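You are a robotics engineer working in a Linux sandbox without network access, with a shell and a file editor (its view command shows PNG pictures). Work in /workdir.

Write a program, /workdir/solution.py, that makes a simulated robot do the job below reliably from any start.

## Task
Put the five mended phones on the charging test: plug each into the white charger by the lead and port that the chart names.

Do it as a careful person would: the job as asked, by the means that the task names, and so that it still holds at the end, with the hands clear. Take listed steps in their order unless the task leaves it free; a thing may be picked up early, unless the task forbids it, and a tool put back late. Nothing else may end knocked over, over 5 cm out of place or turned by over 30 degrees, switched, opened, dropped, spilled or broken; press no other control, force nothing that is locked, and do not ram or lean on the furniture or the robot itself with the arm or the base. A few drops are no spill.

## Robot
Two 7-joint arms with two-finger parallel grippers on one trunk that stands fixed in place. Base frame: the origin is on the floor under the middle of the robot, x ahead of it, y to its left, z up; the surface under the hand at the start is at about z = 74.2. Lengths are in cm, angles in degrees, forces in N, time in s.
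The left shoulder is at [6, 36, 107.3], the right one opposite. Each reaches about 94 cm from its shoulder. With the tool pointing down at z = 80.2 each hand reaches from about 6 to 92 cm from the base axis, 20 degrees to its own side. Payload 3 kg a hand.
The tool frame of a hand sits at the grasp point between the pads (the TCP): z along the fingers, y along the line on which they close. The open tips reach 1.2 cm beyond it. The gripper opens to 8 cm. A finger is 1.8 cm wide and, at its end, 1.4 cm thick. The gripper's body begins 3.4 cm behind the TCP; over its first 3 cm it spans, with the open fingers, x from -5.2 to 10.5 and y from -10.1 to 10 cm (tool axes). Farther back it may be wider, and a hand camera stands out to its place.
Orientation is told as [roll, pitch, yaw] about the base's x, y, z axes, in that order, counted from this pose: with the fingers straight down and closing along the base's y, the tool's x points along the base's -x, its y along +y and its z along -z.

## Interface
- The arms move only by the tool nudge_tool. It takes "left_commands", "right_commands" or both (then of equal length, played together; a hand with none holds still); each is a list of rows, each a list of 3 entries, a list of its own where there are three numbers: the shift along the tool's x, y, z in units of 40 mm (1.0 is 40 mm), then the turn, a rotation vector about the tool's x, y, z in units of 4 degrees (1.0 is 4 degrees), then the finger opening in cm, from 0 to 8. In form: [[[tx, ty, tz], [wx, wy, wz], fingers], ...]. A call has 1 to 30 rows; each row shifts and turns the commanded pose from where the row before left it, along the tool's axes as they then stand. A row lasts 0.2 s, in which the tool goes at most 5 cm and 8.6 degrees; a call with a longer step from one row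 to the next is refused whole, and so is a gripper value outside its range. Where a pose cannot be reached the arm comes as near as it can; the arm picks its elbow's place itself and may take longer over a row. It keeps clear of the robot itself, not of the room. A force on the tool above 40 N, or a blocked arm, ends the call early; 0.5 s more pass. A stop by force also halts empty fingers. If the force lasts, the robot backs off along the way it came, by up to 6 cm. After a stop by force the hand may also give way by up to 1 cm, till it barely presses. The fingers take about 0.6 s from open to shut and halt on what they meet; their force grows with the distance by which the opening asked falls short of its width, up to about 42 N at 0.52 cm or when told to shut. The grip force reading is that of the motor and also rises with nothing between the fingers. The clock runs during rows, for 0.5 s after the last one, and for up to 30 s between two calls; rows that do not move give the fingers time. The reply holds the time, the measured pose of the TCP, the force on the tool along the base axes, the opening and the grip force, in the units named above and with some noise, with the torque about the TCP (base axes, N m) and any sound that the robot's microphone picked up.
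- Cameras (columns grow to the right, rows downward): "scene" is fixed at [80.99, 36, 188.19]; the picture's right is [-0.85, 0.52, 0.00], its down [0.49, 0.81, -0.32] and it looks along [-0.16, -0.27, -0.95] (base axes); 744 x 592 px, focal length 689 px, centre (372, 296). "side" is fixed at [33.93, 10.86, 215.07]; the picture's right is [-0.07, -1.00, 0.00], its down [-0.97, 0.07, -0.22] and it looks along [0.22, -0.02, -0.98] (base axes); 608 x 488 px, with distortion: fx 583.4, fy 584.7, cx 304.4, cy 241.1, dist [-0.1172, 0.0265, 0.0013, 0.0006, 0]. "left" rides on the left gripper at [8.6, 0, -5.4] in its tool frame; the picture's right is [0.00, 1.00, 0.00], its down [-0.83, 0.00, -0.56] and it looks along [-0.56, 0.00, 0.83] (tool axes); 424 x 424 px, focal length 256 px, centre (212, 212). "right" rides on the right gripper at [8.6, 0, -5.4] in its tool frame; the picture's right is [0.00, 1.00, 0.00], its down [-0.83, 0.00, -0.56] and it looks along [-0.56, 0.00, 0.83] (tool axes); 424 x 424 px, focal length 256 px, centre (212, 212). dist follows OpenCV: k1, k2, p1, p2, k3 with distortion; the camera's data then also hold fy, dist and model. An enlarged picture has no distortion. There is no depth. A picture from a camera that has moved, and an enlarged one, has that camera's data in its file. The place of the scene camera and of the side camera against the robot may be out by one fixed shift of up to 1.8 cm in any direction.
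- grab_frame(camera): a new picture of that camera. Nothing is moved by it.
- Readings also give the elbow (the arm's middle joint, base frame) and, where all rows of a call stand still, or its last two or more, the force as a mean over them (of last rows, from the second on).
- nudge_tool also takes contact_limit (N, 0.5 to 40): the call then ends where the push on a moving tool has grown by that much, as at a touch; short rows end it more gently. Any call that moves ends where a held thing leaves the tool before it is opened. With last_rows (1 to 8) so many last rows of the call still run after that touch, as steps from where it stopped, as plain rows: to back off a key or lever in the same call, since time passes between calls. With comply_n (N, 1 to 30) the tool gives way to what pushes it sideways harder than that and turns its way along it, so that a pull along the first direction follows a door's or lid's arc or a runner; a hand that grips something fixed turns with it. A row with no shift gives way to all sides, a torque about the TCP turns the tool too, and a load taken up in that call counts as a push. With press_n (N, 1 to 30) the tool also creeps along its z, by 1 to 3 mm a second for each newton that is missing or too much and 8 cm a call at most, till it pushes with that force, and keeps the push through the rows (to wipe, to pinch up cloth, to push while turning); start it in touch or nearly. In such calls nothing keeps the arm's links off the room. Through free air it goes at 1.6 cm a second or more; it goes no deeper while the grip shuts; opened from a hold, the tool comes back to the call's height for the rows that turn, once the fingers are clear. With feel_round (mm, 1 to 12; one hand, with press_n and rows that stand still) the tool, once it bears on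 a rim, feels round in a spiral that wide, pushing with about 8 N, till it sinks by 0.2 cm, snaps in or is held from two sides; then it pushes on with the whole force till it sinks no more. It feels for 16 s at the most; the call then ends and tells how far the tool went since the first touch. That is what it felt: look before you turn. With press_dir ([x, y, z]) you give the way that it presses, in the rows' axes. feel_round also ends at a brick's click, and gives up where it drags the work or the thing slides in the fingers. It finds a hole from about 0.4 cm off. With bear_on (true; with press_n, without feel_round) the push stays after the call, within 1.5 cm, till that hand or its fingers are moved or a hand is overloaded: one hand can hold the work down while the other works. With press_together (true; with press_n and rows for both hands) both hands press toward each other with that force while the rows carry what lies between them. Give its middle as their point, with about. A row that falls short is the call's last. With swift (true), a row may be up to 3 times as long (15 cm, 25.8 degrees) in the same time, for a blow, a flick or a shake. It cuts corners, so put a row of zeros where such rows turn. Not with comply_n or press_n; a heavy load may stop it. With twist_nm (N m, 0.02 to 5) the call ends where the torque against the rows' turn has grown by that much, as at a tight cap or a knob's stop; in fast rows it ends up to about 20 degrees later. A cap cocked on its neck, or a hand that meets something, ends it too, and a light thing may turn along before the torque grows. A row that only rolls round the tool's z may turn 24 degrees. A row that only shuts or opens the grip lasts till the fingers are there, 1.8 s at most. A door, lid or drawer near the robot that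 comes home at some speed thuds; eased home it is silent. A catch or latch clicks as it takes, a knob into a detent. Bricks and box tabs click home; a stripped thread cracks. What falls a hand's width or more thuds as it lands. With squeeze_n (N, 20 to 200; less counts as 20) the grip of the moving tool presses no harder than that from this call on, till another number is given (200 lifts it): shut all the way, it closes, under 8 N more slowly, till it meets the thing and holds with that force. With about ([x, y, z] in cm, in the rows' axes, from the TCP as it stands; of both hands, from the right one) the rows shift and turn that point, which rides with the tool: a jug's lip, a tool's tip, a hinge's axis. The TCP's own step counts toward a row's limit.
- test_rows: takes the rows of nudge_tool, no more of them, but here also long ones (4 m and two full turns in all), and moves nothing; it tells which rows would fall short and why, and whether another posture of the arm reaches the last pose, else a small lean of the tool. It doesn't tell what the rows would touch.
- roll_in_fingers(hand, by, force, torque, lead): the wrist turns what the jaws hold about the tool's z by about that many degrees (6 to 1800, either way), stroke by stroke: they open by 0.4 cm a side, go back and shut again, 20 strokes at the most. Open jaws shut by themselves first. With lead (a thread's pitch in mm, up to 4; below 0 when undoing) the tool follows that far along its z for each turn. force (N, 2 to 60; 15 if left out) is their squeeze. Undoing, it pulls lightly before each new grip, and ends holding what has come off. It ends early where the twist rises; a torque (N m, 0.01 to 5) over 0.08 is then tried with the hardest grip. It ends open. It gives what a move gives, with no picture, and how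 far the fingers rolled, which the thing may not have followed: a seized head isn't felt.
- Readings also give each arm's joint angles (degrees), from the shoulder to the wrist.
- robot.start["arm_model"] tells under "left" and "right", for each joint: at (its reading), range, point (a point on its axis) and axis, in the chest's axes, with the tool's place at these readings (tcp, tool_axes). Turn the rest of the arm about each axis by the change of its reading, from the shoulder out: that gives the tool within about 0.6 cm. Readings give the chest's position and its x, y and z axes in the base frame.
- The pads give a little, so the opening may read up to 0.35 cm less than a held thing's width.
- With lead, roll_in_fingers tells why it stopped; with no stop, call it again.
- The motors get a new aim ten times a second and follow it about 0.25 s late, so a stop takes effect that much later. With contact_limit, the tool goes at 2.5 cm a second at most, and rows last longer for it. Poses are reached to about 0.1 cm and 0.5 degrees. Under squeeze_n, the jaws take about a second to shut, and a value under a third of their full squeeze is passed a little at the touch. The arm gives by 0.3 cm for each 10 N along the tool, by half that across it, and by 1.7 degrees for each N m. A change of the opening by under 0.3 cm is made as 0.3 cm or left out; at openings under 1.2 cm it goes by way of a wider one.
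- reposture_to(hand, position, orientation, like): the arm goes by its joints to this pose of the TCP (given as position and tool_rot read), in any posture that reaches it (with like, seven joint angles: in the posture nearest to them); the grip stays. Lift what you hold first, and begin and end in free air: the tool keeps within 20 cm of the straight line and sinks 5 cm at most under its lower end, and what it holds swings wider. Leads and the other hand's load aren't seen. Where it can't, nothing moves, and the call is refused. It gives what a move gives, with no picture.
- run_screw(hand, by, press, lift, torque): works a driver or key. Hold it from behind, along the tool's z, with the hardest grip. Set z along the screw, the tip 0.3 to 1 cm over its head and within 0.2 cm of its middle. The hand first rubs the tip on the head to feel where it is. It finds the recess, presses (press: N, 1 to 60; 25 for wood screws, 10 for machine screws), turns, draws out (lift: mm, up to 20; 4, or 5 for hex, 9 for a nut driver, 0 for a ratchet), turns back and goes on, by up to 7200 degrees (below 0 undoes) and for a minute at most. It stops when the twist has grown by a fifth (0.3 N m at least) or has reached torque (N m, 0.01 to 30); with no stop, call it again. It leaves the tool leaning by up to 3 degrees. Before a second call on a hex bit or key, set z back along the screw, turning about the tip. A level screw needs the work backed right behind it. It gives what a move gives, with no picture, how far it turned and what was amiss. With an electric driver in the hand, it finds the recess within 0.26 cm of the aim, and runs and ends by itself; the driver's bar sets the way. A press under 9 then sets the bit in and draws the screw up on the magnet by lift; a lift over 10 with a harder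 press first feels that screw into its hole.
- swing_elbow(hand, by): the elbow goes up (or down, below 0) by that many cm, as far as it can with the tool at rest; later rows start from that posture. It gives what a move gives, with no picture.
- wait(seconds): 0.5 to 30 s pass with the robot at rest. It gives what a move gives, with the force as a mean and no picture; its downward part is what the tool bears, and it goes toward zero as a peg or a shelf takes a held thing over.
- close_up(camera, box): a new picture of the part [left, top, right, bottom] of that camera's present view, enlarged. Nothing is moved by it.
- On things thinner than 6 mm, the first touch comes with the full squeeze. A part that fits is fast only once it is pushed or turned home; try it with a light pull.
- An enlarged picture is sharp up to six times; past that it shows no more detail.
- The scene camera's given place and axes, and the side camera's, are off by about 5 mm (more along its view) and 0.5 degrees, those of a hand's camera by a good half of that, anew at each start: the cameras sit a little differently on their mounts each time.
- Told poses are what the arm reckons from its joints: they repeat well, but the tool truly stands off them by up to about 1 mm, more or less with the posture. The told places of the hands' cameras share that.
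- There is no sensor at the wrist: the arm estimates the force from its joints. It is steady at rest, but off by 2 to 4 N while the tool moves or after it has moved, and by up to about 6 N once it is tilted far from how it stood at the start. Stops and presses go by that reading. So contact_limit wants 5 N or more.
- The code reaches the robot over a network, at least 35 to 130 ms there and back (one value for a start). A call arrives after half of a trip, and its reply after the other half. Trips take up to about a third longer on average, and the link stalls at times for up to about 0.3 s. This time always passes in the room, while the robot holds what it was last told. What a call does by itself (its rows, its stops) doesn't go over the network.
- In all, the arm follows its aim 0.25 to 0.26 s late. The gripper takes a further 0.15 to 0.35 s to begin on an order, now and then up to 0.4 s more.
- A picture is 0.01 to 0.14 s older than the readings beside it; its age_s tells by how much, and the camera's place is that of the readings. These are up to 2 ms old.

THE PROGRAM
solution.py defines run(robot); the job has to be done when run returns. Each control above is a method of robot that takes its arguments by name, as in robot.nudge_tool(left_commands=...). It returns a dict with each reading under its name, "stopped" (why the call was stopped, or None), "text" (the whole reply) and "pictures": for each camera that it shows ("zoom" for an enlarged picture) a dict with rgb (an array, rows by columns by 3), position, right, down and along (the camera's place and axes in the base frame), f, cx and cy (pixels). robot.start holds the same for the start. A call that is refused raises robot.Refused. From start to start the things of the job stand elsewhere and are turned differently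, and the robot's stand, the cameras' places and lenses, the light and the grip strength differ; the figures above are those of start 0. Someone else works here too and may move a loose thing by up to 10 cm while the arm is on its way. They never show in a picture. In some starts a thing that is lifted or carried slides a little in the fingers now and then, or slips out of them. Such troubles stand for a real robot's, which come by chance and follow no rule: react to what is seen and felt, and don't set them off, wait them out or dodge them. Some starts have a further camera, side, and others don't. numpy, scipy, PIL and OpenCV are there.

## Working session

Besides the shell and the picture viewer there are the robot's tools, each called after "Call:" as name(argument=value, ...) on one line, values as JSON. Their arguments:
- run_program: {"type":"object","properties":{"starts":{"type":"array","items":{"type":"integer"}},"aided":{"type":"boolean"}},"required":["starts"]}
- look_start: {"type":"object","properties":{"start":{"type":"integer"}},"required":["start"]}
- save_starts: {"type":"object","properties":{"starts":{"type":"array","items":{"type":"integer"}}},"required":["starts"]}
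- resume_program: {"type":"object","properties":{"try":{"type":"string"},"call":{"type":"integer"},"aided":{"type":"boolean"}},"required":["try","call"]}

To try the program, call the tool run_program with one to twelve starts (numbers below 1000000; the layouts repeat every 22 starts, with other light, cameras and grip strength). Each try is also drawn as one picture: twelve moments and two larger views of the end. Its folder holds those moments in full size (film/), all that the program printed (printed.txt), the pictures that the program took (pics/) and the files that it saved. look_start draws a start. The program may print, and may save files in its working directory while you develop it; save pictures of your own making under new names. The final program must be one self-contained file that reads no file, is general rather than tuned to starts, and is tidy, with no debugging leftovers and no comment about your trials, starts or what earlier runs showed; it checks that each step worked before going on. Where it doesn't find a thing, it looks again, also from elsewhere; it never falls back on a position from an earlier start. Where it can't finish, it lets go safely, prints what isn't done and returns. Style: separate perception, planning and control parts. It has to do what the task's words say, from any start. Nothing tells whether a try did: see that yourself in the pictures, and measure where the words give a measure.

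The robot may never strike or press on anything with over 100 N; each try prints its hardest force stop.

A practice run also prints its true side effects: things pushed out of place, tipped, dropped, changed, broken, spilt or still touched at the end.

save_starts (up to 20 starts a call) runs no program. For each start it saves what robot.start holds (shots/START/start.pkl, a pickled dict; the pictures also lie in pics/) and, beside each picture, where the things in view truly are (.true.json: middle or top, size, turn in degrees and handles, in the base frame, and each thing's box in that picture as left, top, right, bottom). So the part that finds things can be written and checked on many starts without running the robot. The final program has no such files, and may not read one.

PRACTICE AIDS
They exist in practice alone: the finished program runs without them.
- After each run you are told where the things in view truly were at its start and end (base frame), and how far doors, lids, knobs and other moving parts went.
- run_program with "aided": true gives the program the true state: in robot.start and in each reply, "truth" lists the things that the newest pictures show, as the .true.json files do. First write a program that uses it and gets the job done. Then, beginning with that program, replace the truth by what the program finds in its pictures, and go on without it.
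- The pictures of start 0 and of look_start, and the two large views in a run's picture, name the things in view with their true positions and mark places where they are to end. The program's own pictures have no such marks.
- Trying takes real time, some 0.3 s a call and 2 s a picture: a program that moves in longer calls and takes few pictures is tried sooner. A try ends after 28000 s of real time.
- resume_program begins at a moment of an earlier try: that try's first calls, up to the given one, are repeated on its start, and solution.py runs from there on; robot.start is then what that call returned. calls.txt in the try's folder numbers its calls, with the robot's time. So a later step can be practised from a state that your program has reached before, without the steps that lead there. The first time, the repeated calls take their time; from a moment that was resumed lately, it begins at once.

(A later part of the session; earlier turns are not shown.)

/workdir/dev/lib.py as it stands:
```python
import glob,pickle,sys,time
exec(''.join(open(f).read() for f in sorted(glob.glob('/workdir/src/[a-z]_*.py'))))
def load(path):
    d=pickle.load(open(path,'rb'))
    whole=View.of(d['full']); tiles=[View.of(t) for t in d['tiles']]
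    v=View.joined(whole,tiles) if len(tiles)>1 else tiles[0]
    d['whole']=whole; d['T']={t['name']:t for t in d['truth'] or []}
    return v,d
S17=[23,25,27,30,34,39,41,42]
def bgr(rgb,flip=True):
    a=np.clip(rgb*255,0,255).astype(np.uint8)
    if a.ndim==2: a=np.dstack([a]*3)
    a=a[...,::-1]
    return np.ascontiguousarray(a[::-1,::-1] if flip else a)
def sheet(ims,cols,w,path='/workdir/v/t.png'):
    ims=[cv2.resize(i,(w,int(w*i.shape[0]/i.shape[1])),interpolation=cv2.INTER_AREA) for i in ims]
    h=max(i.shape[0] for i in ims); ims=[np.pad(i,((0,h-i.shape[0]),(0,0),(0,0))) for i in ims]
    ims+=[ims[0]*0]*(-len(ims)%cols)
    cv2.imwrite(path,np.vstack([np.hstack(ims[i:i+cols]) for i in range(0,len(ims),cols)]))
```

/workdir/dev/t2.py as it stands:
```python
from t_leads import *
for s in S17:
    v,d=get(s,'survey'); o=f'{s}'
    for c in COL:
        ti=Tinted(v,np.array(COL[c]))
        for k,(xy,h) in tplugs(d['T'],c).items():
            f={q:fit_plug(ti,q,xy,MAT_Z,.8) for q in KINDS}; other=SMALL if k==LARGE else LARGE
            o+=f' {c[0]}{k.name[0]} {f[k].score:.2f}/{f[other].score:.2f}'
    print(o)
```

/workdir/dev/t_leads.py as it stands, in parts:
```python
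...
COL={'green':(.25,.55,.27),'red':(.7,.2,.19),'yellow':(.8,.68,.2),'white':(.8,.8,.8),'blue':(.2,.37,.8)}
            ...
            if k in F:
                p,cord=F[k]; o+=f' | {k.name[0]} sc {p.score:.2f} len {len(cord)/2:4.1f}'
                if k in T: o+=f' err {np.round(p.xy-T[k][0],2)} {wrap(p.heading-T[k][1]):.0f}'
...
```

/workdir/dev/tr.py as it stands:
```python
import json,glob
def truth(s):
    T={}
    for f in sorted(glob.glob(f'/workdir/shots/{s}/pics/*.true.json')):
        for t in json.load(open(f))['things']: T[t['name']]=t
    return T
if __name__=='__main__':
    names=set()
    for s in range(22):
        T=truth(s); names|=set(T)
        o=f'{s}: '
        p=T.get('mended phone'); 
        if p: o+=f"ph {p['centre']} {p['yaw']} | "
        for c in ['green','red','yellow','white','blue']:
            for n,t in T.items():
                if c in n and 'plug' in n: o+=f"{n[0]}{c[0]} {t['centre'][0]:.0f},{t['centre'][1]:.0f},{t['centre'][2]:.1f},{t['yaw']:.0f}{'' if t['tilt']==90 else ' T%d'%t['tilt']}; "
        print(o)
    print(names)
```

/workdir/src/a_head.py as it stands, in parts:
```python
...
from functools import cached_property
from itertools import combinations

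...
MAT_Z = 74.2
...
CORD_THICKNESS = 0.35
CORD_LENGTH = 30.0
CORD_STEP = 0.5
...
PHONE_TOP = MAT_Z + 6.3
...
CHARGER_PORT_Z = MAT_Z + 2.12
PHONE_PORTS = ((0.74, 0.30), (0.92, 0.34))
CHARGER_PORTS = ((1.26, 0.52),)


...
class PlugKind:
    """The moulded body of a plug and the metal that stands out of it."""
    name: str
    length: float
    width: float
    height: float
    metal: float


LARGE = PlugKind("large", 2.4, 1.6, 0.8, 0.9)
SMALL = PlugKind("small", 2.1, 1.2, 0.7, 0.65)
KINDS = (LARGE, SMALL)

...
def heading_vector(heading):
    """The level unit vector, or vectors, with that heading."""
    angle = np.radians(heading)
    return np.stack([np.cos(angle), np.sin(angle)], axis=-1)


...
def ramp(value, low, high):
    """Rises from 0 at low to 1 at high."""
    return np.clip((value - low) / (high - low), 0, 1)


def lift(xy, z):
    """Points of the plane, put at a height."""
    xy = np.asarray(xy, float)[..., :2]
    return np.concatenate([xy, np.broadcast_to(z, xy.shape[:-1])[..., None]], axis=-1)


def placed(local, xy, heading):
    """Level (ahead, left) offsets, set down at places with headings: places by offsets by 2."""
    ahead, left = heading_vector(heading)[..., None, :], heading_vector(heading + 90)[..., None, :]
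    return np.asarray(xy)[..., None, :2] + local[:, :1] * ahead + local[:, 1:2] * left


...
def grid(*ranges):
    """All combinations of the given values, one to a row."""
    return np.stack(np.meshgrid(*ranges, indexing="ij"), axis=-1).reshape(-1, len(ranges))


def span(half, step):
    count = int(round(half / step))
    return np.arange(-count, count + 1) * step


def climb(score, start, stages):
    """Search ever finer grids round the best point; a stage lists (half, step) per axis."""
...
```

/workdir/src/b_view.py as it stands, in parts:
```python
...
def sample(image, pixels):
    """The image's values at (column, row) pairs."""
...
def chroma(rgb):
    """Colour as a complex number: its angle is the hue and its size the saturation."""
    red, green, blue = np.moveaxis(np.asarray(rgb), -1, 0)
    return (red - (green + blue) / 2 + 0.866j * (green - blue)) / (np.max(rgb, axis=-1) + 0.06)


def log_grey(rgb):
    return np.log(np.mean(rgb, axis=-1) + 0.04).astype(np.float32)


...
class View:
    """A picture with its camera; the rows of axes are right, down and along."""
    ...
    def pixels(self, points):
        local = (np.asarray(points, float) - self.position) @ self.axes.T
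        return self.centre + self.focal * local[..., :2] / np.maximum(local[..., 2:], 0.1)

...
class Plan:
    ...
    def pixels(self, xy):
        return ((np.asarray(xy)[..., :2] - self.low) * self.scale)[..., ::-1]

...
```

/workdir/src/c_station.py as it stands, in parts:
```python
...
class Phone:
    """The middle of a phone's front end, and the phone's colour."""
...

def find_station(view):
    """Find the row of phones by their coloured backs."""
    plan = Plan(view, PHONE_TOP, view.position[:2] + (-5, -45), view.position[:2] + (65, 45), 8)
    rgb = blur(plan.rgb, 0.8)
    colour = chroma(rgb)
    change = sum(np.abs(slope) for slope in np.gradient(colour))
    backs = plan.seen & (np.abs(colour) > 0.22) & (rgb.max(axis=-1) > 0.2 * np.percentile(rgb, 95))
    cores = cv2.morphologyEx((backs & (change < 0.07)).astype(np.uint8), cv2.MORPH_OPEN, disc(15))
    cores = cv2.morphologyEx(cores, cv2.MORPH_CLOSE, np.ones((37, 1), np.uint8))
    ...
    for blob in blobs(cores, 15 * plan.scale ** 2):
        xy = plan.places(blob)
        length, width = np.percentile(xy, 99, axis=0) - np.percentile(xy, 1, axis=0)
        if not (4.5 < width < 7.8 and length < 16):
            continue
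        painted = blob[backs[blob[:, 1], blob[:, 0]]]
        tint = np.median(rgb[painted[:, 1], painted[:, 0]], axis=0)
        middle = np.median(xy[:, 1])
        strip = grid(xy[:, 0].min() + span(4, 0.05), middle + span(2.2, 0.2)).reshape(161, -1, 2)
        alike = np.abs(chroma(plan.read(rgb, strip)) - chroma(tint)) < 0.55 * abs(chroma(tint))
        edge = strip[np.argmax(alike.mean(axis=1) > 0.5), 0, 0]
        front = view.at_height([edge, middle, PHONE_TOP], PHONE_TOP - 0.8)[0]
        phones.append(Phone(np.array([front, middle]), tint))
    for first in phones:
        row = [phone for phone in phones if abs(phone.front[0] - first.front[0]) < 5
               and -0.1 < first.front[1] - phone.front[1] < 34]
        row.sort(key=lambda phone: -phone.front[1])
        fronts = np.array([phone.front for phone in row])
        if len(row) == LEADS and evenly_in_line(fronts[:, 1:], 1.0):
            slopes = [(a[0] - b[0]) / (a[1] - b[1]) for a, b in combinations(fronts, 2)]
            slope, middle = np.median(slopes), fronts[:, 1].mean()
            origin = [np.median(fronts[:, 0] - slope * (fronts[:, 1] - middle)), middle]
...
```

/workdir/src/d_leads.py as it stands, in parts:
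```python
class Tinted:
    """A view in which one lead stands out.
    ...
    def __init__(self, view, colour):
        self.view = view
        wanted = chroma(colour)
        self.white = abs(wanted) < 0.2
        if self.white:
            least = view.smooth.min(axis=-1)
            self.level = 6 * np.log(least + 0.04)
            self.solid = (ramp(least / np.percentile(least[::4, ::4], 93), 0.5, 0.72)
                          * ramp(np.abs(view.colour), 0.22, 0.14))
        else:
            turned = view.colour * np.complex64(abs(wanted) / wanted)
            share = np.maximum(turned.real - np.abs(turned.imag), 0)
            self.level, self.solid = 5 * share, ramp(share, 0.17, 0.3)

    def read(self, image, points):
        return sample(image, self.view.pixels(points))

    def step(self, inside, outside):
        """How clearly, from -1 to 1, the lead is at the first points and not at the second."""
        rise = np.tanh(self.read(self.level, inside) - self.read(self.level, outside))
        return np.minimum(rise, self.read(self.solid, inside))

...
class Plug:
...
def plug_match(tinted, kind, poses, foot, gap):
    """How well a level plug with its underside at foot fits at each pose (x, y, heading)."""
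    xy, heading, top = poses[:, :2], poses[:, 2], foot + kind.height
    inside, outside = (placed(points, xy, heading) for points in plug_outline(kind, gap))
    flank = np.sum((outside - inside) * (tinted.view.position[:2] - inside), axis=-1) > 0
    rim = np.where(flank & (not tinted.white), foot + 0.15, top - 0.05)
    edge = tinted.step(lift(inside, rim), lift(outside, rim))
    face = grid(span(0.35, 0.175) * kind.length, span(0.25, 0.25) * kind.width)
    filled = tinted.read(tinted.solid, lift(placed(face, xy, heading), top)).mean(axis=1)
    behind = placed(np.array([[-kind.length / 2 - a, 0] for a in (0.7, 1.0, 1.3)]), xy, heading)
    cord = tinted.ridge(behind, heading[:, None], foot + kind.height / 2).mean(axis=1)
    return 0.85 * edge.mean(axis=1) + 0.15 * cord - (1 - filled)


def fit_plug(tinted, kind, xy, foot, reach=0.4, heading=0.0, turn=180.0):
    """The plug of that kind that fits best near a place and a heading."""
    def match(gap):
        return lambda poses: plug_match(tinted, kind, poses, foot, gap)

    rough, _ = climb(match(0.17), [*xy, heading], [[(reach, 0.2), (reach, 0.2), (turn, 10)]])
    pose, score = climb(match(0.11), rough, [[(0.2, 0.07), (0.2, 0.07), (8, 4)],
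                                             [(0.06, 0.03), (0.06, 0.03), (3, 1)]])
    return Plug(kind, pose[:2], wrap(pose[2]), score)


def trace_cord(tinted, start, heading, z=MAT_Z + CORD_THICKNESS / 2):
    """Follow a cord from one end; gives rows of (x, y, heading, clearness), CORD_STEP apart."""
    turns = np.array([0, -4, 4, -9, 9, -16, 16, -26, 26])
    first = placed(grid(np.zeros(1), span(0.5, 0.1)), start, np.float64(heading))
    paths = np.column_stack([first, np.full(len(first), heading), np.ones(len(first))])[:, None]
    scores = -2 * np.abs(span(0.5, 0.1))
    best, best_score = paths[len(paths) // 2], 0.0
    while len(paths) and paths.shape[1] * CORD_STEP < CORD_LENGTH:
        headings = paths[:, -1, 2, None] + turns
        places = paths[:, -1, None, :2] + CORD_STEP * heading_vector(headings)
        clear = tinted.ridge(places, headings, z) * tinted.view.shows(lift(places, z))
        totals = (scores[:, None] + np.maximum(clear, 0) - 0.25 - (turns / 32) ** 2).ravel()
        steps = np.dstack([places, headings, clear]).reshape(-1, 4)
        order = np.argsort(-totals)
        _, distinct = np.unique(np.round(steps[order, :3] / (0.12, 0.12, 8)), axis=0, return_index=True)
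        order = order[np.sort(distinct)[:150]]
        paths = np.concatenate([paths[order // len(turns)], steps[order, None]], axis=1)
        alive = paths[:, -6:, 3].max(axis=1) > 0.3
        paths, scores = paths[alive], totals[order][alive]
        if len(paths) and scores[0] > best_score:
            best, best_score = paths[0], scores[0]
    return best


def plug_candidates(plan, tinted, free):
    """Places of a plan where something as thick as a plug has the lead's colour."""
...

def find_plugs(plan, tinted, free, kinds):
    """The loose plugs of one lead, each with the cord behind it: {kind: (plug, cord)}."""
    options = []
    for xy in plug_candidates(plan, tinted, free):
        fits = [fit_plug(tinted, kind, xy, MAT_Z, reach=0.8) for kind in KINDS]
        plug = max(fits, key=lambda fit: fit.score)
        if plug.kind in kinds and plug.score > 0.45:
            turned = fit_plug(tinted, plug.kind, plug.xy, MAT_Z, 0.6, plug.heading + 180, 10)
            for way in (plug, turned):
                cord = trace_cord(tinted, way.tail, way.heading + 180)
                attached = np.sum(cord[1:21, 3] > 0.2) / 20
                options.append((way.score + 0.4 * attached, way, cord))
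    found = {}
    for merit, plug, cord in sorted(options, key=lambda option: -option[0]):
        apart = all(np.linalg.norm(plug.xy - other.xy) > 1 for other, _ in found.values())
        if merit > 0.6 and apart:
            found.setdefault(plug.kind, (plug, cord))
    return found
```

View /workdir/v/t.png

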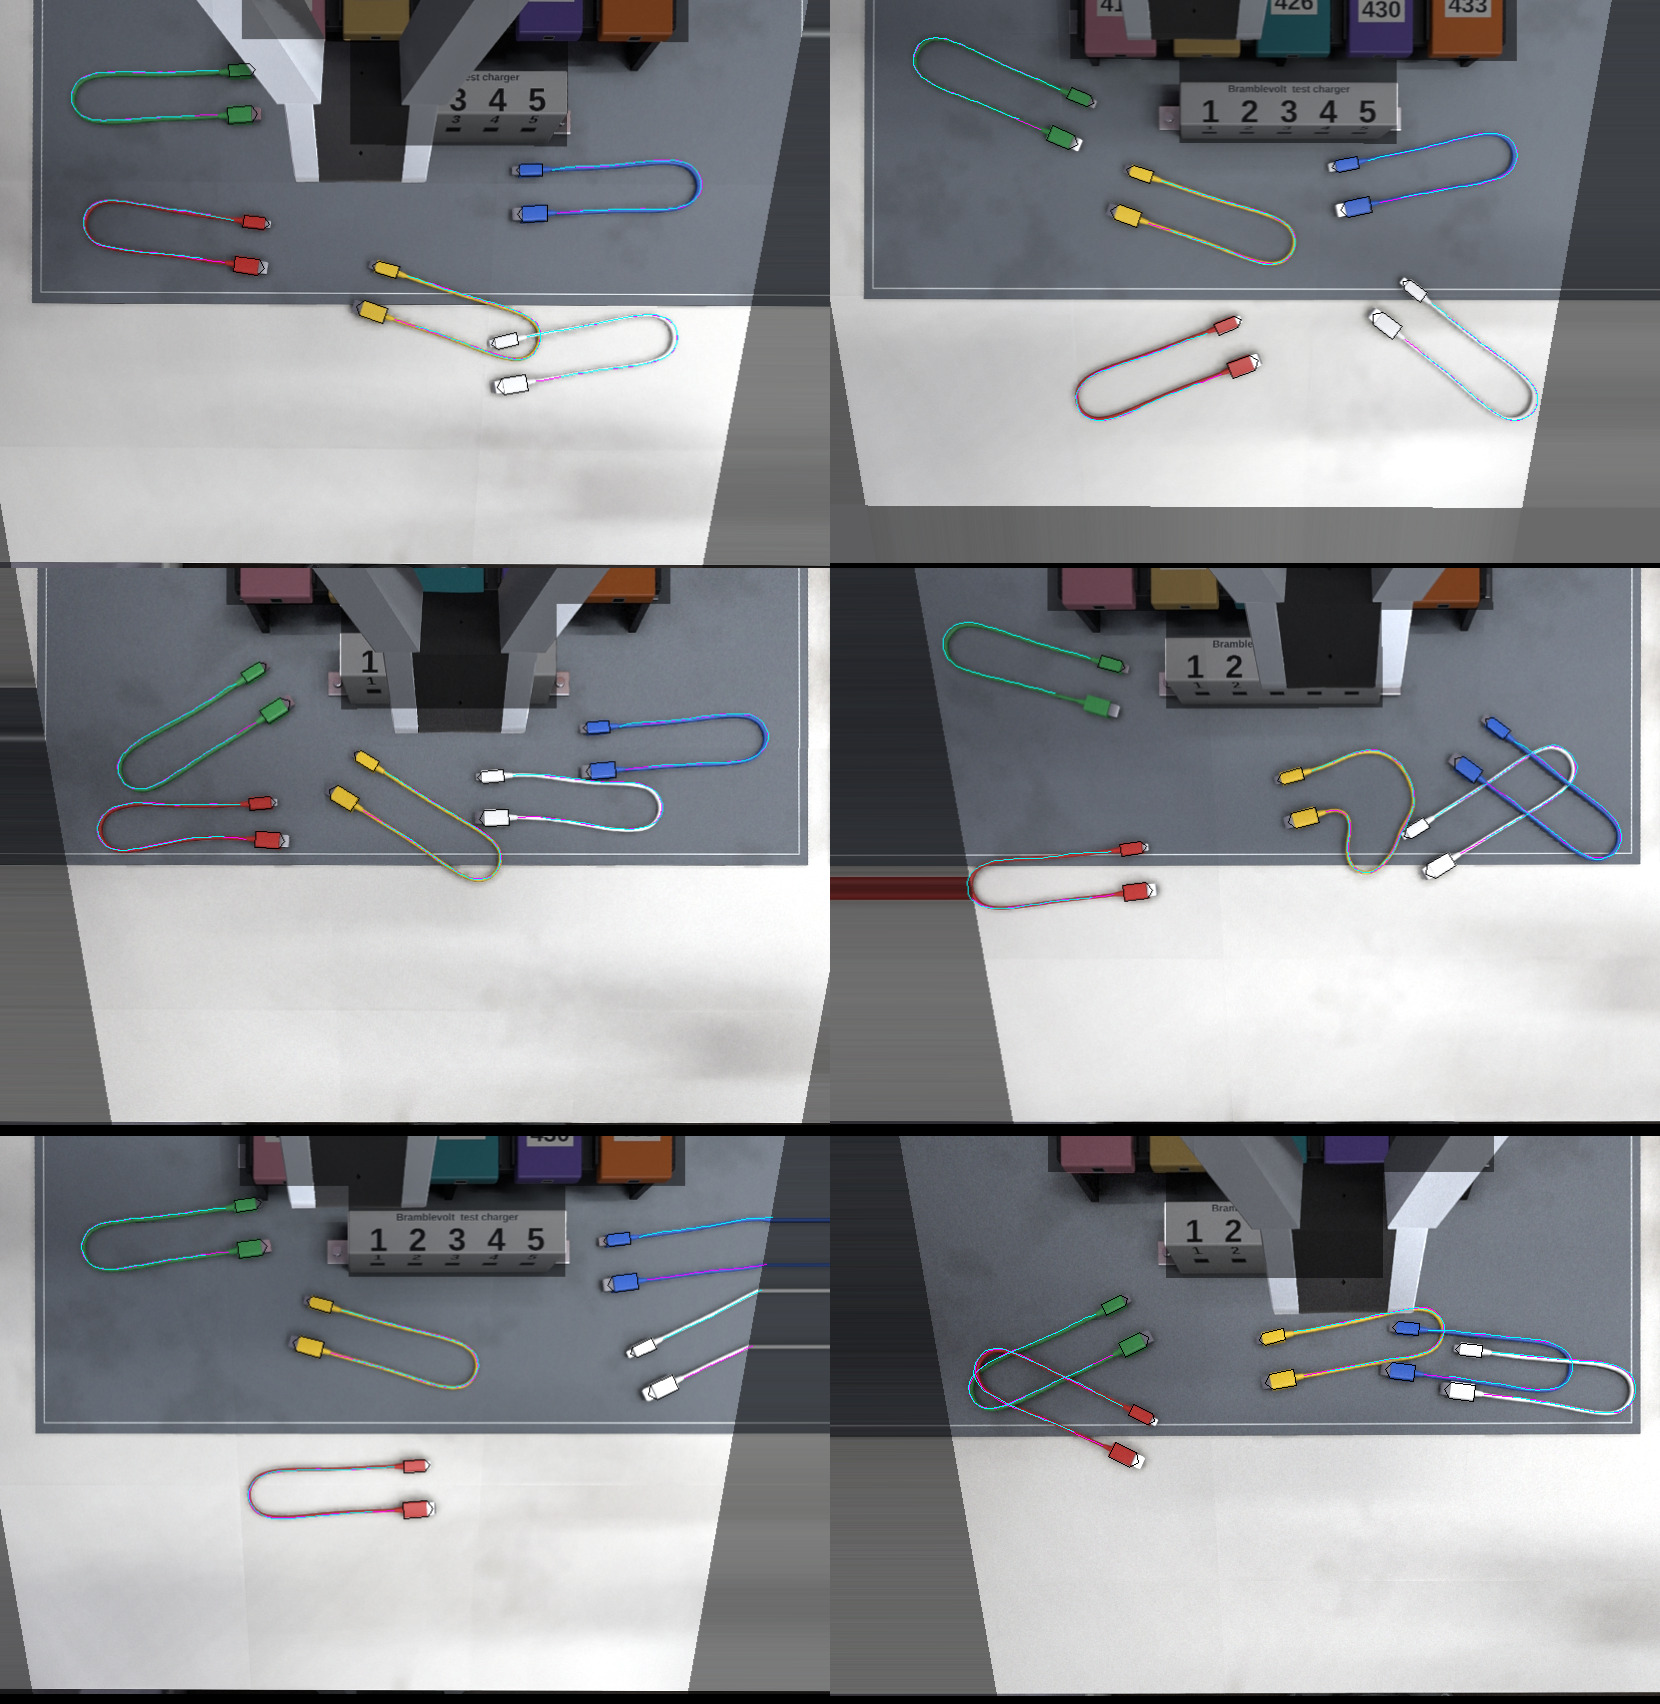

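```bash
cd /workdir; python - <<'E'
p='src/d_leads.py'; s=open(p).read()
s=s.replace('''    rim = np.where(flank & (not tinted.white), foot + 0.15, top - 0.05)
    edge = tinted.step(lift(inside, rim), lift(outside, rim))''','''    edge = np.maximum(*(tinted.step(lift(inside, rim), lift(outside, rim)).mean(axis=1)
                        for rim in (top - 0.05, np.where(flank, foot + 0.15, top - 0.05))))''')
s=s.replace("0.85 * edge.mean(axis=1) +","0.85 * edge +")
s=s.replace('''            turned = view.colour * np.complex64(abs(wanted) / wanted)
            share = np.maximum(turned.real - np.abs(turned.imag), 0)
            self.level, self.solid = 5 * share, ramp(share, 0.17, 0.3)''','''            turned = view.colour / np.complex64(wanted)
            share = np.maximum(turned.real - 0.8 * np.abs(turned.imag), 0)
            self.level, self.solid = 3.5 * share, ramp(share, 0.3, 0.55)''')
s=s.replace('''        self.white = abs(wanted) < 0.2
        if self.white:''','''        if abs(wanted) < 0.2:''')
open(p,'w').write(s)
E
cd dev; sed -i "s/^COL=.*/COL={'green':(.27,.55,.3),'red':(.7,.22,.21),'yellow':(.8,.68,.2),'white':(.8,.8,.8),'blue':(.22,.38,.8)}/" t_leads.py; python -c "
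from t_leads import *
print({c:(abs(chroma(np.array(v))).round(2),np.degrees(np.angle(chroma(np.array(v)))).round()) for c,v in COL.items()})"; python t2.py; python t_leads.py | grep 'MISS'
```

```text
{'green': (np.float64(0.44), np.float64(126.0)), 'red': (np.float64(0.64), np.float64(1.0)), 'yellow': (np.float64(0.64), np.float64(49.0)), 'white': (np.float64(0.0), np.float64(0.0)), 'blue': (np.float64(0.6), np.float64(-135.0))}
23 gl 0.95/0.68 gs 0.80/0.64 rl 0.99/0.74 rs 0.97/0.60 yl 0.99/0.71 ys 0.97/0.60 wl 0.90/0.73 ws 0.93/0.55 bl 0.94/0.71 bs 0.91/0.81
25 gl 0.97/0.74 gs 0.97/0.55 rl 0.98/0.71 rs 0.98/0.45 yl 0.99/0.69 ys 0.97/0.60 wl 0.86/0.74 ws 0.99/0.49 bl 0.95/0.68 bs 0.95/0.57
27 gl 0.93/0.70 gs 0.84/0.77 rl 0.97/0.75 rs 0.97/0.60 yl 0.99/0.72 ys 0.98/0.66 wl 1.00/0.92 ws 1.00/0.53 bl 0.96/0.72 bs 0.91/0.76
30 gl 0.95/0.79 gs 0.92/0.58 rl 0.98/0.78 rs 0.99/0.59 yl 0.99/0.70 ys 0.95/0.61 wl 0.98/0.74 ws 1.00/0.42 bl 0.96/0.66 bs 0.87/0.88
34 gl 0.97/0.71 gs 0.89/0.69 rl 0.99/0.68 rs 0.98/0.37 yl 0.99/0.70 ys 0.97/0.60 wl 1.00/0.77 ws 1.00/0.48 bl 0.91/0.72 bs 0.94/0.66
39 gl 0.96/0.67 gs 0.87/0.72 rl 0.98/0.77 rs 0.98/0.60 yl 0.99/0.68 ys 0.95/0.76 wl 1.00/0.97 ws 1.00/0.57 bl 0.97/0.68 bs 0.90/0.81
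41 gl 0.97/0.79 gs 0.95/0.57 rl 0.99/0.72 rs 0.97/0.57 yl 0.99/0.70 ys 0.93/0.58 wl 0.84/0.72 ws 1.00/0.41 bl 0.94/0.65 bs 0.85/0.80
42 gl 0.97/0.76 gs 0.96/0.58 rl 0.99/0.70 rs 0.98/0.47 yl 0.98/0.69 ys 0.96/0.59 wl 0.87/0.80 ws 0.98/0.48 bl 0.97/0.65 bs 0.92/0.74
30 blue   | l sc 0.96 len 30.0 err [ 0.24 -0.2 ] 0 | s MISSING True
```

```bash
cd /workdir; python - <<'E'
p='src/d_leads.py'; s=open(p).read()
a=s.index('def find_plugs')
s=s[:a]+'''def find_plugs(plan, tinted, free, kinds):
    """The loose plugs of one lead, at most one of each of those kinds."""
    options = {kind: [(0.75, None)] for kind in kinds}
    for xy, kind in product(plug_candidates(plan, tinted, free), kinds):
        plug = fit_plug(tinted, kind, xy, MAT_Z, reach=0.8)
        if plug.score > 0.5:
            for way in (plug, fit_plug(tinted, kind, plug.xy, MAT_Z, 0.8, plug.heading + 180, 10)):
                if way.score > max(0.5, plug.score - 0.2):
                    cord = trace_cord(tinted, way.tail, way.heading + 180, 6.0)
                    options[kind].append((way.score + 0.04 * np.sum(cord[1:11, 3] > 0.25), way))

    def merit(choice):
        places = [plug.xy for _, plug in choice if plug]
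        apart = all(np.linalg.norm(a - b) > 1.3 for a, b in combinations(places, 2))
        return apart * sum(worth for worth, _ in choice)

    return {plug.kind: plug for _, plug in max(product(*options.values()), key=merit) if plug}


'''
s=s.replace("def trace_cord(tinted, start, heading, z=MAT_Z + CORD_THICKNESS / 2):","def trace_cord(tinted, start, heading, length=CORD_LENGTH):")
s=s.replace("    turns = np.array([0, -4,","    z = MAT_Z + CORD_THICKNESS / 2\n    turns = np.array([0, -4,")
s=s.replace("* CORD_STEP < CORD_LENGTH:","* CORD_STEP < length:")
s=s.replace("""    rough, _ = climb(match(0.17), [*xy, heading], [[(reach, 0.2), (reach, 0.2), (turn, 10)]])
    pose, score = climb(match(0.11), rough, [[(0.2, 0.07), (0.2, 0.07), (8, 4)],
                                             [(0.06, 0.03), (0.06, 0.03), (3, 1)]])""","""    rough, _ = climb(match(0.2), [*xy, heading], [[(reach, 0.27), (reach, 0.27), (turn, 12)]])
    pose, score = climb(match(0.1), rough, [[(0.24, 0.08), (0.24, 0.08), (8, 4)],
                                            [(0.06, 0.03), (0.06, 0.03), (3, 1)]])""")
s=s.replace("plug.heading + 180, 10)","plug.heading + 180, 12)")
open(p,'w').write(s)
p='src/a_head.py'; s=open(p).read()
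s=s.replace("import combinations","import combinations, product")
open(p,'w').write(s)
p='dev/t_leads.py'; s=open(p).read()
s=s.replace("p,cord=F[k];","p=F[k]; cord=trace_cord(ti,p.tail,p.heading+180);")
open(p,'w').write(s)
E
cd dev; python t_leads.py | grep 'white\|MISS\|blue\| s$'
```

```text
23 white  | l sc 0.89 len 30.0 err [-0.22  0.13] 0 | s sc 0.92 len 30.0 err [-0.25  0.04] 1
23 blue   | l sc 0.93 len 30.0 err [-0.21 -0.22] -1 | s sc 0.90 len 30.0 err [-0.26 -0.2 ] -2
4.7 s
25 white  | l sc 0.86 len 30.0 err [-0.09  0.32] 1 | s sc 0.99 len 30.0 err [-0.13  0.21] 0
25 blue   | l sc 0.94 len 30.0 err [-0.15  0.05] 0 | s sc 0.94 len 30.0 err [-0.1  -0.05] -1
4.3 s
27 white  | l sc 1.00 len 30.0 err [-0.26 -0.02] 1 | s sc 1.00 len 30.0 err [-0.27  0.01] 1
27 blue   | l sc 0.94 len 30.0 err [-0.21 -0.15] -1 | s sc 0.90 len 30.0 err [-0.27 -0.13] -2
4.8 s
30 white  | l sc 0.98 len 30.0 err [ 0.2 -0.2] 0 | s sc 1.00 len 30.0 err [ 0.15 -0.12] 1
30 blue   | l sc 0.96 len 30.0 err [ 0.24 -0.2 ] 0 | s sc 0.86 len 30.0 err [ 0.21 -0.29] 1
4.6 s
34 white  | l sc 1.00 len  8.0 err [ 0.2  -0.27] -1 | s sc 1.00 len 11.5 err [ 0.23 -0.19] -1
34 blue   | l sc 0.90 len 12.5 err [ 0.2  -0.24] 3 | s sc 0.93 len 14.0 err [ 0.27 -0.34] -1
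4.2 s
39 white  | l sc 1.00 len 30.0 err [ 0.25 -0.  ] 1 | s sc 1.00 len 30.0 err [0.28 0.03] 2
39 blue   | l sc 0.96 len 30.0 err [0.24 0.01] 0 | s sc 0.89 len 30.0 err [ 0.27 -0.04] 0
5.3 s
41 white  | l sc 0.83 len 30.0 err [-0.21 -0.02] -1 | s sc 1.00 len 30.0 err [-0.12 -0.01] -1
41 blue   | l sc 0.93 len  9.5 err [-0.21 -0.24] 1 | s sc 0.84 len  9.5 err [-0.22 -0.14] -1
4.4 s
42 white  | l sc 0.86 len 30.0 err [-0.14 -0.12] 0 | s sc 0.98 len 30.0 err [-0.05 -0.28] 1
42 blue   | l sc 0.96 len 30.0 err [-0.   -0.34] 1 | s sc 0.91 len 30.0 err [-0.1  -0.32] -1
4.6 s
```

```bash
cd /workdir/dev; cat > t2.py <<'E'
from t_leads import *
CH={'green':(2,0),'red':(4,1),'yellow':(1,2),'white':(5,3),'blue':(3,4)}
ims=[]
def face(v,P):
    g=grid(-span(.6,.004),-span(.9,.004)); pts=np.array(P)+np.column_stack([0*g[:,0],g[:,1],g[:,0]])
    a=sample(v.rgb,v.pixels(pts)).reshape(301,451,3); a=bgr(a/np.percentile(a,99),False)
    for x in range(0,451,25): a[145:156,x]=(0,0,255)
    for y in range(0,301,25): a[y,220:231]=(0,0,255)
    return a
for n,c,k in [('042','white',0),('092','red',0),('112','green',0),('066','yellow',0),('056','white',1),('082','yellow',1),('102','red',1),('122','green',1)]:
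    f=glob.glob(f'/workdir/runs/012_start12/{n}_*.pkl')[0]
    pic,st=pickle.load(open(f,'rb')); v=View.of(pic)
    P=[65.5,-1+(3-CH[c][0])*3.6,76.32] if k==0 else [71.2,-1+(2-CH[c][1])*7.6,80.03]
    ims.append(face(v,P)); print(n,st['hand'],(v.position-P).round(1))
sheet(ims,4,451)
E
python t2.py
```

```text
042 right [-15.2   0.    4. ]
092 right [-15.2   0.    3.9]
112 left [-15.2  -0.    4.1]
066 left [-15.1  -0.1   4. ]
056 right [-14.2   0.    3.9]
082 left [-14.2   0.1   4.2]
102 left [-14.2   0.1   4.1]
122 left [-14.3   0.1   4.1]
```

View /workdir/v/t.png

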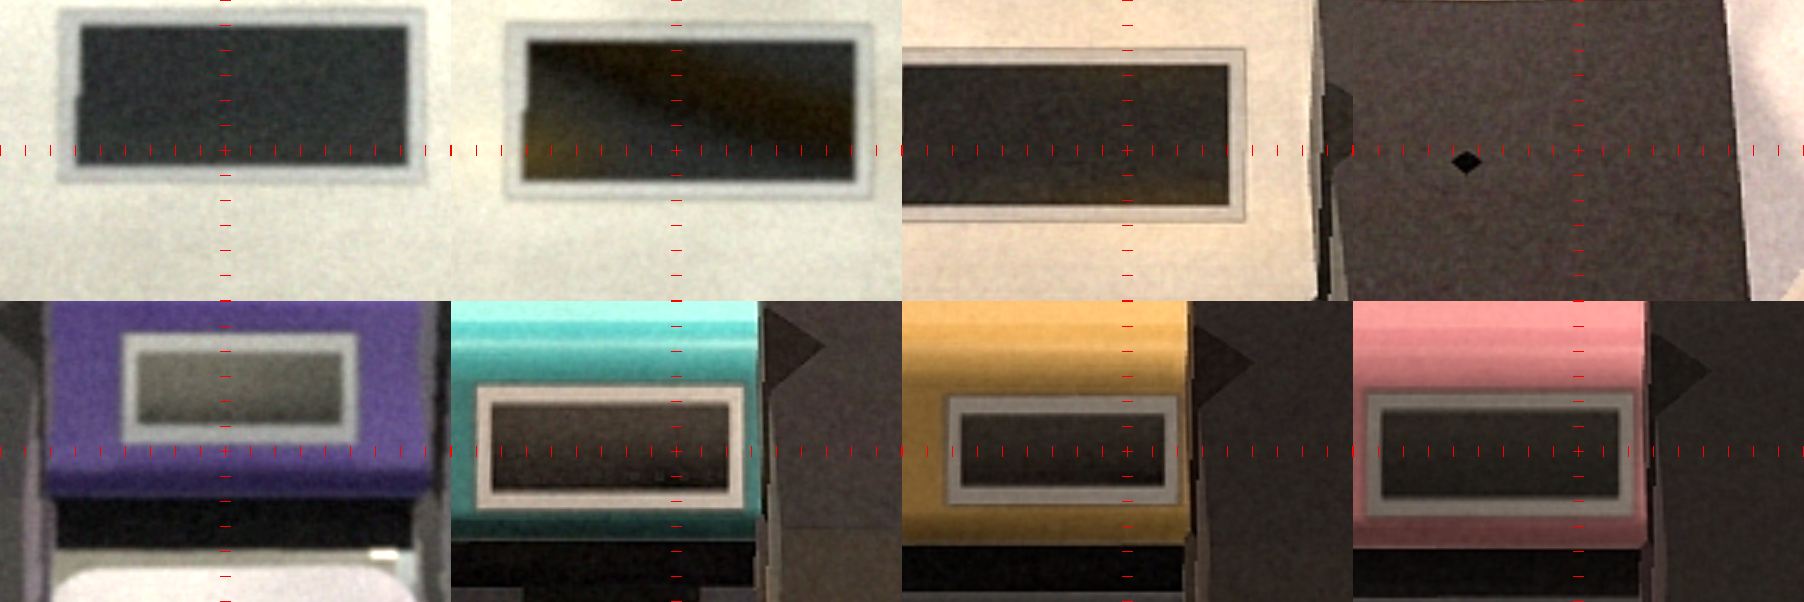

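```bash
cd /workdir; python - <<'E'
p='src/a_head.py'; s=open(p).read()
s=s.replace("PHONE_PORTS = ((0.74, 0.30), (0.92, 0.34))\nCHARGER_PORTS = ((1.26, 0.52),)\n","PHONE_THICKNESS = 0.9\n")
s=s.replace('''    metal: float


LARGE = PlugKind("large", 2.4, 1.6, 0.8, 0.9)
SMALL = PlugKind("small", 2.1, 1.2, 0.7, 0.65)''','''    metal: float
    ports: tuple


LARGE = PlugKind("large", 2.4, 1.6, 0.8, 0.9, ((1.32, 0.56),))
SMALL = PlugKind("small", 2.1, 1.2, 0.7, 0.65, ((0.82, 0.29), (0.95, 0.355)))''')
s=s.replace('"""The moulded body of a plug and the metal that stands out of it."""','"""The moulded body of a plug, the metal that stands out of it, and the ports for it."""')
open(p,'w').write(s)
p='src/c_station.py'; s=open(p).read()
old=s[s.index("        strip = grid(xy[:, 0].min()"):s.index("    for first in phones:")]
s=s.replace(old,"""        front = find_phone_front(view, tint, np.array([xy[:, 0].min(), middle]), 0.0)
        if front is not None:
            phones.append(Phone(front, tint))
""")
s=s.replace('''def find_station(view):''','''def find_phone_front(view, colour, near, heading):
    """The middle of a phone's front end, from where its colour begins; None if it does not."""
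    along = span(3.5, 0.02)
    strip = placed(grid(along, np.array([-2.2, -1.9, -1.6, -1.3, 1.3, 1.6, 1.9, 2.2])), near, heading)
    seen = chroma(sample(view.smooth, view.pixels(lift(strip, PHONE_TOP - PHONE_THICKNESS + 0.1))))
    alike = (np.abs(seen - chroma(colour)) < 0.55 * abs(chroma(colour))).reshape(len(along), -1)
    rise = np.cumsum(0.5 - alike.mean(axis=1))
    edge = np.argmax(rise)
    if rise[edge] < 8 or rise[edge] - rise[-1] < 8:
        return None
    return near + along[edge] * heading_vector(heading)


def find_station(view):''')
open(p,'w').write(s)
p='src/a_head.py'; s=open(p).read()
s=s.replace('''    ahead, left = heading_vector(heading)[..., None, :], heading_vector(heading + 90)[..., None, :]
''','''    ahead, left = (heading_vector(heading + turn)[..., None, :] for turn in (0, 90))
''')
open(p,'w').write(s)
E
cat > src/e_close.py <<'E'
def port_outline(size, gap):
    """Pairs of points just inside and outside of a port's opening, as (left, up)."""
    wide, high = np.array(size) / 2
    pairs = []
    for side in (-1, 1):
        pairs += [((c, side * (high - gap)), (c, side * (high + gap)))
                  for c in np.linspace(-0.85, 0.85, 8) * wide]
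        pairs += [((side * (wide - gap), h), (side * (wide + gap), h))
                  for h in np.linspace(-0.6, 0.6, 5) * high]
    return np.array(pairs).transpose(1, 0, 2)


def fit_port(views, kind, near, heading):
    """The middle of the port that two views agree on, and the fit in the poorer of them."""
    walls = [log_grey(view.smooth) + 1.5 * np.abs(view.colour) for view in views]
    axes = Rotation.from_euler("z", heading, degrees=True).as_matrix().T
    sight = (near - views[0].position) @ axes.T
    ways = np.array([sight / sight[0] @ axes, axes[1], axes[2]])

    def match(size, gap):
        inside, outside = port_outline(size, gap) @ axes[1:]

        def score(shifts):
            middles = (near + shifts @ ways)[:, None]
            return np.array([np.tanh(3 * (sample(wall, view.pixels(middles + outside))
                                          - sample(wall, view.pixels(middles + inside)))).mean(axis=1)
                             for view, wall in zip(views, walls)])
        return score

    fits = []
    for size in kind.ports:
        rough, fine = match(size, 0.09), match(size, 0.035)
        shift, _ = climb(lambda s: rough(s).sum(axis=0), np.zeros(3),
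                         [[(2.0, 0.25), (0.8, 0.08), (0.72, 0.08)]])
        shift, _ = climb(lambda s: fine(s).sum(axis=0), shift,
                         [[(0.4, 0.05), (0.1, 0.02), (0.1, 0.02)], [(0.06, 0.02), (0.02, 0.01), (0.02, 0.01)]])
        fits.append((near + shift @ ways, fine(shift[None]).min()))
    return max(fits, key=lambda fit: fit[1])


def held_outline(kind):
    """Edges of a plug seen from behind and above: points (ahead, left, up), and outward ways."""
    long, wide, high = kind.length / 2, kind.width / 2, kind.height / 2
    edges = []
    for side in (-1, 1):
        edges += [((long - 0.05, side * c, high), (0, 0, 1)) for c in np.linspace(0.08, wide - 0.25, 4)]
        edges += [((-long, side * c, -high), (0, 0, -1)) for c in np.linspace(0.33, wide - 0.18, 3)]
        edges += [((-long, side * wide, h), (0, side, 0)) for h in np.linspace(-0.55, 0.55, 4) * high]
    return np.array(edges).transpose(1, 0, 2)


def fit_held_plug(tinted, kind, near, heading):
    """The middle of the plug between the fingers, how far its nose is up, and the fit."""
    points, outward = held_outline(kind)
    axes = Rotation.from_euler("z", heading, degrees=True).as_matrix().T
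    shoulder = np.array([(-kind.length / 2, side * c, kind.height / 2 - 0.03)
                         for side in (-1, 1) for c in np.linspace(0.3, kind.width / 2 - 0.15, 3)])
    rgb = tinted.view.smooth

    def put(local, poses):
        turns = Rotation.from_euler("y", -poses[:, 3:], degrees=True).as_matrix()
        return near + (poses[:, None, :3] + local @ turns.transpose(0, 2, 1)) @ axes

    def outline(poses, gap=0.1):
        steps = tinted.step(put(points - gap * outward, poses), put(points + gap * outward, poses))
        return steps.mean(axis=1) - 0.04 * np.sum((poses / (0.6, 0.3, 0.5, 15)) ** 2, axis=1)

    def sharpness(poses):
        middles, ways = np.vstack([points, shoulder]), np.vstack([outward, 0 * shoulder + (0, 0, 1)])
        inside, outside = (tinted.read(rgb, put(middles + gap * ways, poses)) for gap in (-0.02, 0.02))
        change = np.abs(inside - outside).sum(axis=-1) / brightness
        return np.sqrt(change + 0.01).mean(axis=1) + 0.3 * outline(poses)

    rough, score = climb(outline, np.zeros(4), [[(1.0, 0.2), (0.1, 0.1), (0.72, 0.08), (24, 3)]])
    brightness = np.median(tinted.read(rgb, put(points - 0.15 * outward, rough[None])).sum(axis=-1))
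    pose, _ = climb(sharpness, rough, [[(0.4, 0.08), (0.08, 0.04), (0.21, 0.03), (4.5, 1.5)],
                                       [(0.08, 0.04), (0.03, 0.015), (0.03, 0.01), (1.5, 0.5)]])
    return near + pose[:3] @ axes, pose[3], score


E
cd dev; python t_station.py | grep '^   \[[0-9. -]*\] ' | grep '\[\[' ; cat > t2.py <<'E'
from t_leads import *
ims=[]
for n,c,k in [('042','white',0),('092','red',0),('112','green',0),('043','white',0),('056','white',1),('082','yellow',1),('102','red',1),('122','green',1),('057','white',1),('083','yellow',1),('103','red',1),('123','green',1)]:
    f=glob.glob(f'/workdir/runs/012_start12/{n}_*.pkl')[0]
    pic,st=pickle.load(open(f,'rb')); v=View.of(pic); kind=KINDS[k]; tcp=np.array(st[st['hand']+'_position'])
    t=[t for t in st['truth'] if c in t['name'] and 'plug' in t['name'] and ('large' in t['name'])==(k==0)]
    near=tcp+[.35,0,-1.1]; t0=time.time()
    ti=Tinted(v,np.array(COL[c])); mid,up,sc=fit_held_plug(ti,kind,near,0.)
    print(n,st['hand'],(mid-tcp).round(2),up,round(sc,2),t and ((np.array(t[0]['centre'])-[kind.metal/2,0,0]-tcp).round(2),t[0]['tilt']),round(time.time()-t0,2))
    a=bgr(v.rgb*1.5,False); P,O=held_outline(kind); R=Rotation.from_euler('y',-up,degrees=True).as_matrix()
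    for q in v.pixels(mid+P@R.T): cv2.circle(a,tuple(int(x) for x in q.round()),2,(255,0,255),-1)
    ims.append(np.ascontiguousarray(a[::-1,::-1]))
sheet(ims,4,424)
E
python t2.py
```

```text
   [80.9  -1.25] -0.3 [[79.7, 13.9], [81.0, 6.4], [80.9, -1.2], [80.9, -8.9], [80.8, -16.4]]
   [65.96 -0.89] -0.0 [[66.0, 14.3], [66.0, 6.6], [66.0, -1.0], [65.9, -8.5], [65.9, -15.9]]
   [80.66  8.83] 0.2 [[80.6, 24.0], [80.6, 16.3], [80.7, 8.8], [80.7, 1.2], [80.7, -6.2]]
   [76.18 13.95] 0.1 [[76.2, 29.1], [76.1, 21.5], [76.2, 14.0], [76.2, 6.4], [76.2, -1.3]]
   [71.27 -1.14] 0.1 [[71.2, 14.1], [71.2, 6.5], [71.3, -1.2], [71.2, -8.8], [71.3, -16.3]]
   [81.11 13.99] -0.1 [[81.1, 29.2], [81.1, 21.5], [81.2, 14.0], [81.1, 6.4], [81.1, -1.2]]
   [75.66 -0.99] -0.0 [[75.7, 14.1], [75.7, 6.6], [75.7, -1.0], [75.7, -8.6], [75.7, -16.0]]
   [75.69  8.7 ] 0.1 [[75.7, 23.8], [75.6, 16.3], [75.7, 8.8], [75.7, 1.1], [75.7, -6.4]]
042 right [ 0.31 -0.1  -0.99] 2.0 0.91 (array([ 0.2 , -0.06, -1.16]), 90) 0.14
092 right [ 0.39 -0.03 -1.  ] 1.0 0.95 (array([ 0.2 , -0.01, -1.01]), 91) 0.13
112 left [-0.05  0.19 -1.39] -27.0 0.56 (array([ 0.33,  0.02, -1.01]), 90) 0.13
043 right [ 0.27 -0.04 -0.9 ] 2.0 0.99 (array([ 0.24,  0.02, -1.05]), 90) 0.15
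056 right [ 1.19 -0.04 -1.05] 1.5 0.91 (array([ 0.47,  0.  , -1.01]), 86) 0.15
082 left [ 0.11  0.21 -0.95] -1.0 0.6 (array([ 0.39,  0.03, -1.08]), 90) 0.14
102 left [-0.05  0.21 -1.  ] -1.5 0.58 (array([ 0.49,  0.01, -1.19]), 90) 0.12
122 left [ 0.47 -0.04 -1.82] -14.5 0.38 (array([ 0.38,  0.05, -1.14]), 90) 0.13
057 right [ 0.63  0.02 -0.87] 1.0 0.99 (array([ 0.56,  0.03, -1.  ]), 90) 0.13
083 left [-0.01  0.2  -0.92] -1.0 0.62 (array([ 0.45, -0.02, -1.08]), 90) 0.13
103 left [ 0.19  0.21 -1.14] -1.0 0.64 (array([ 0.42,  0.01, -1.28]), 90) 0.13
123 left [-0.01  0.21 -1.37] -27.0 0.53 (array([ 0.33,  0.05, -1.11]), 90) 0.13
```

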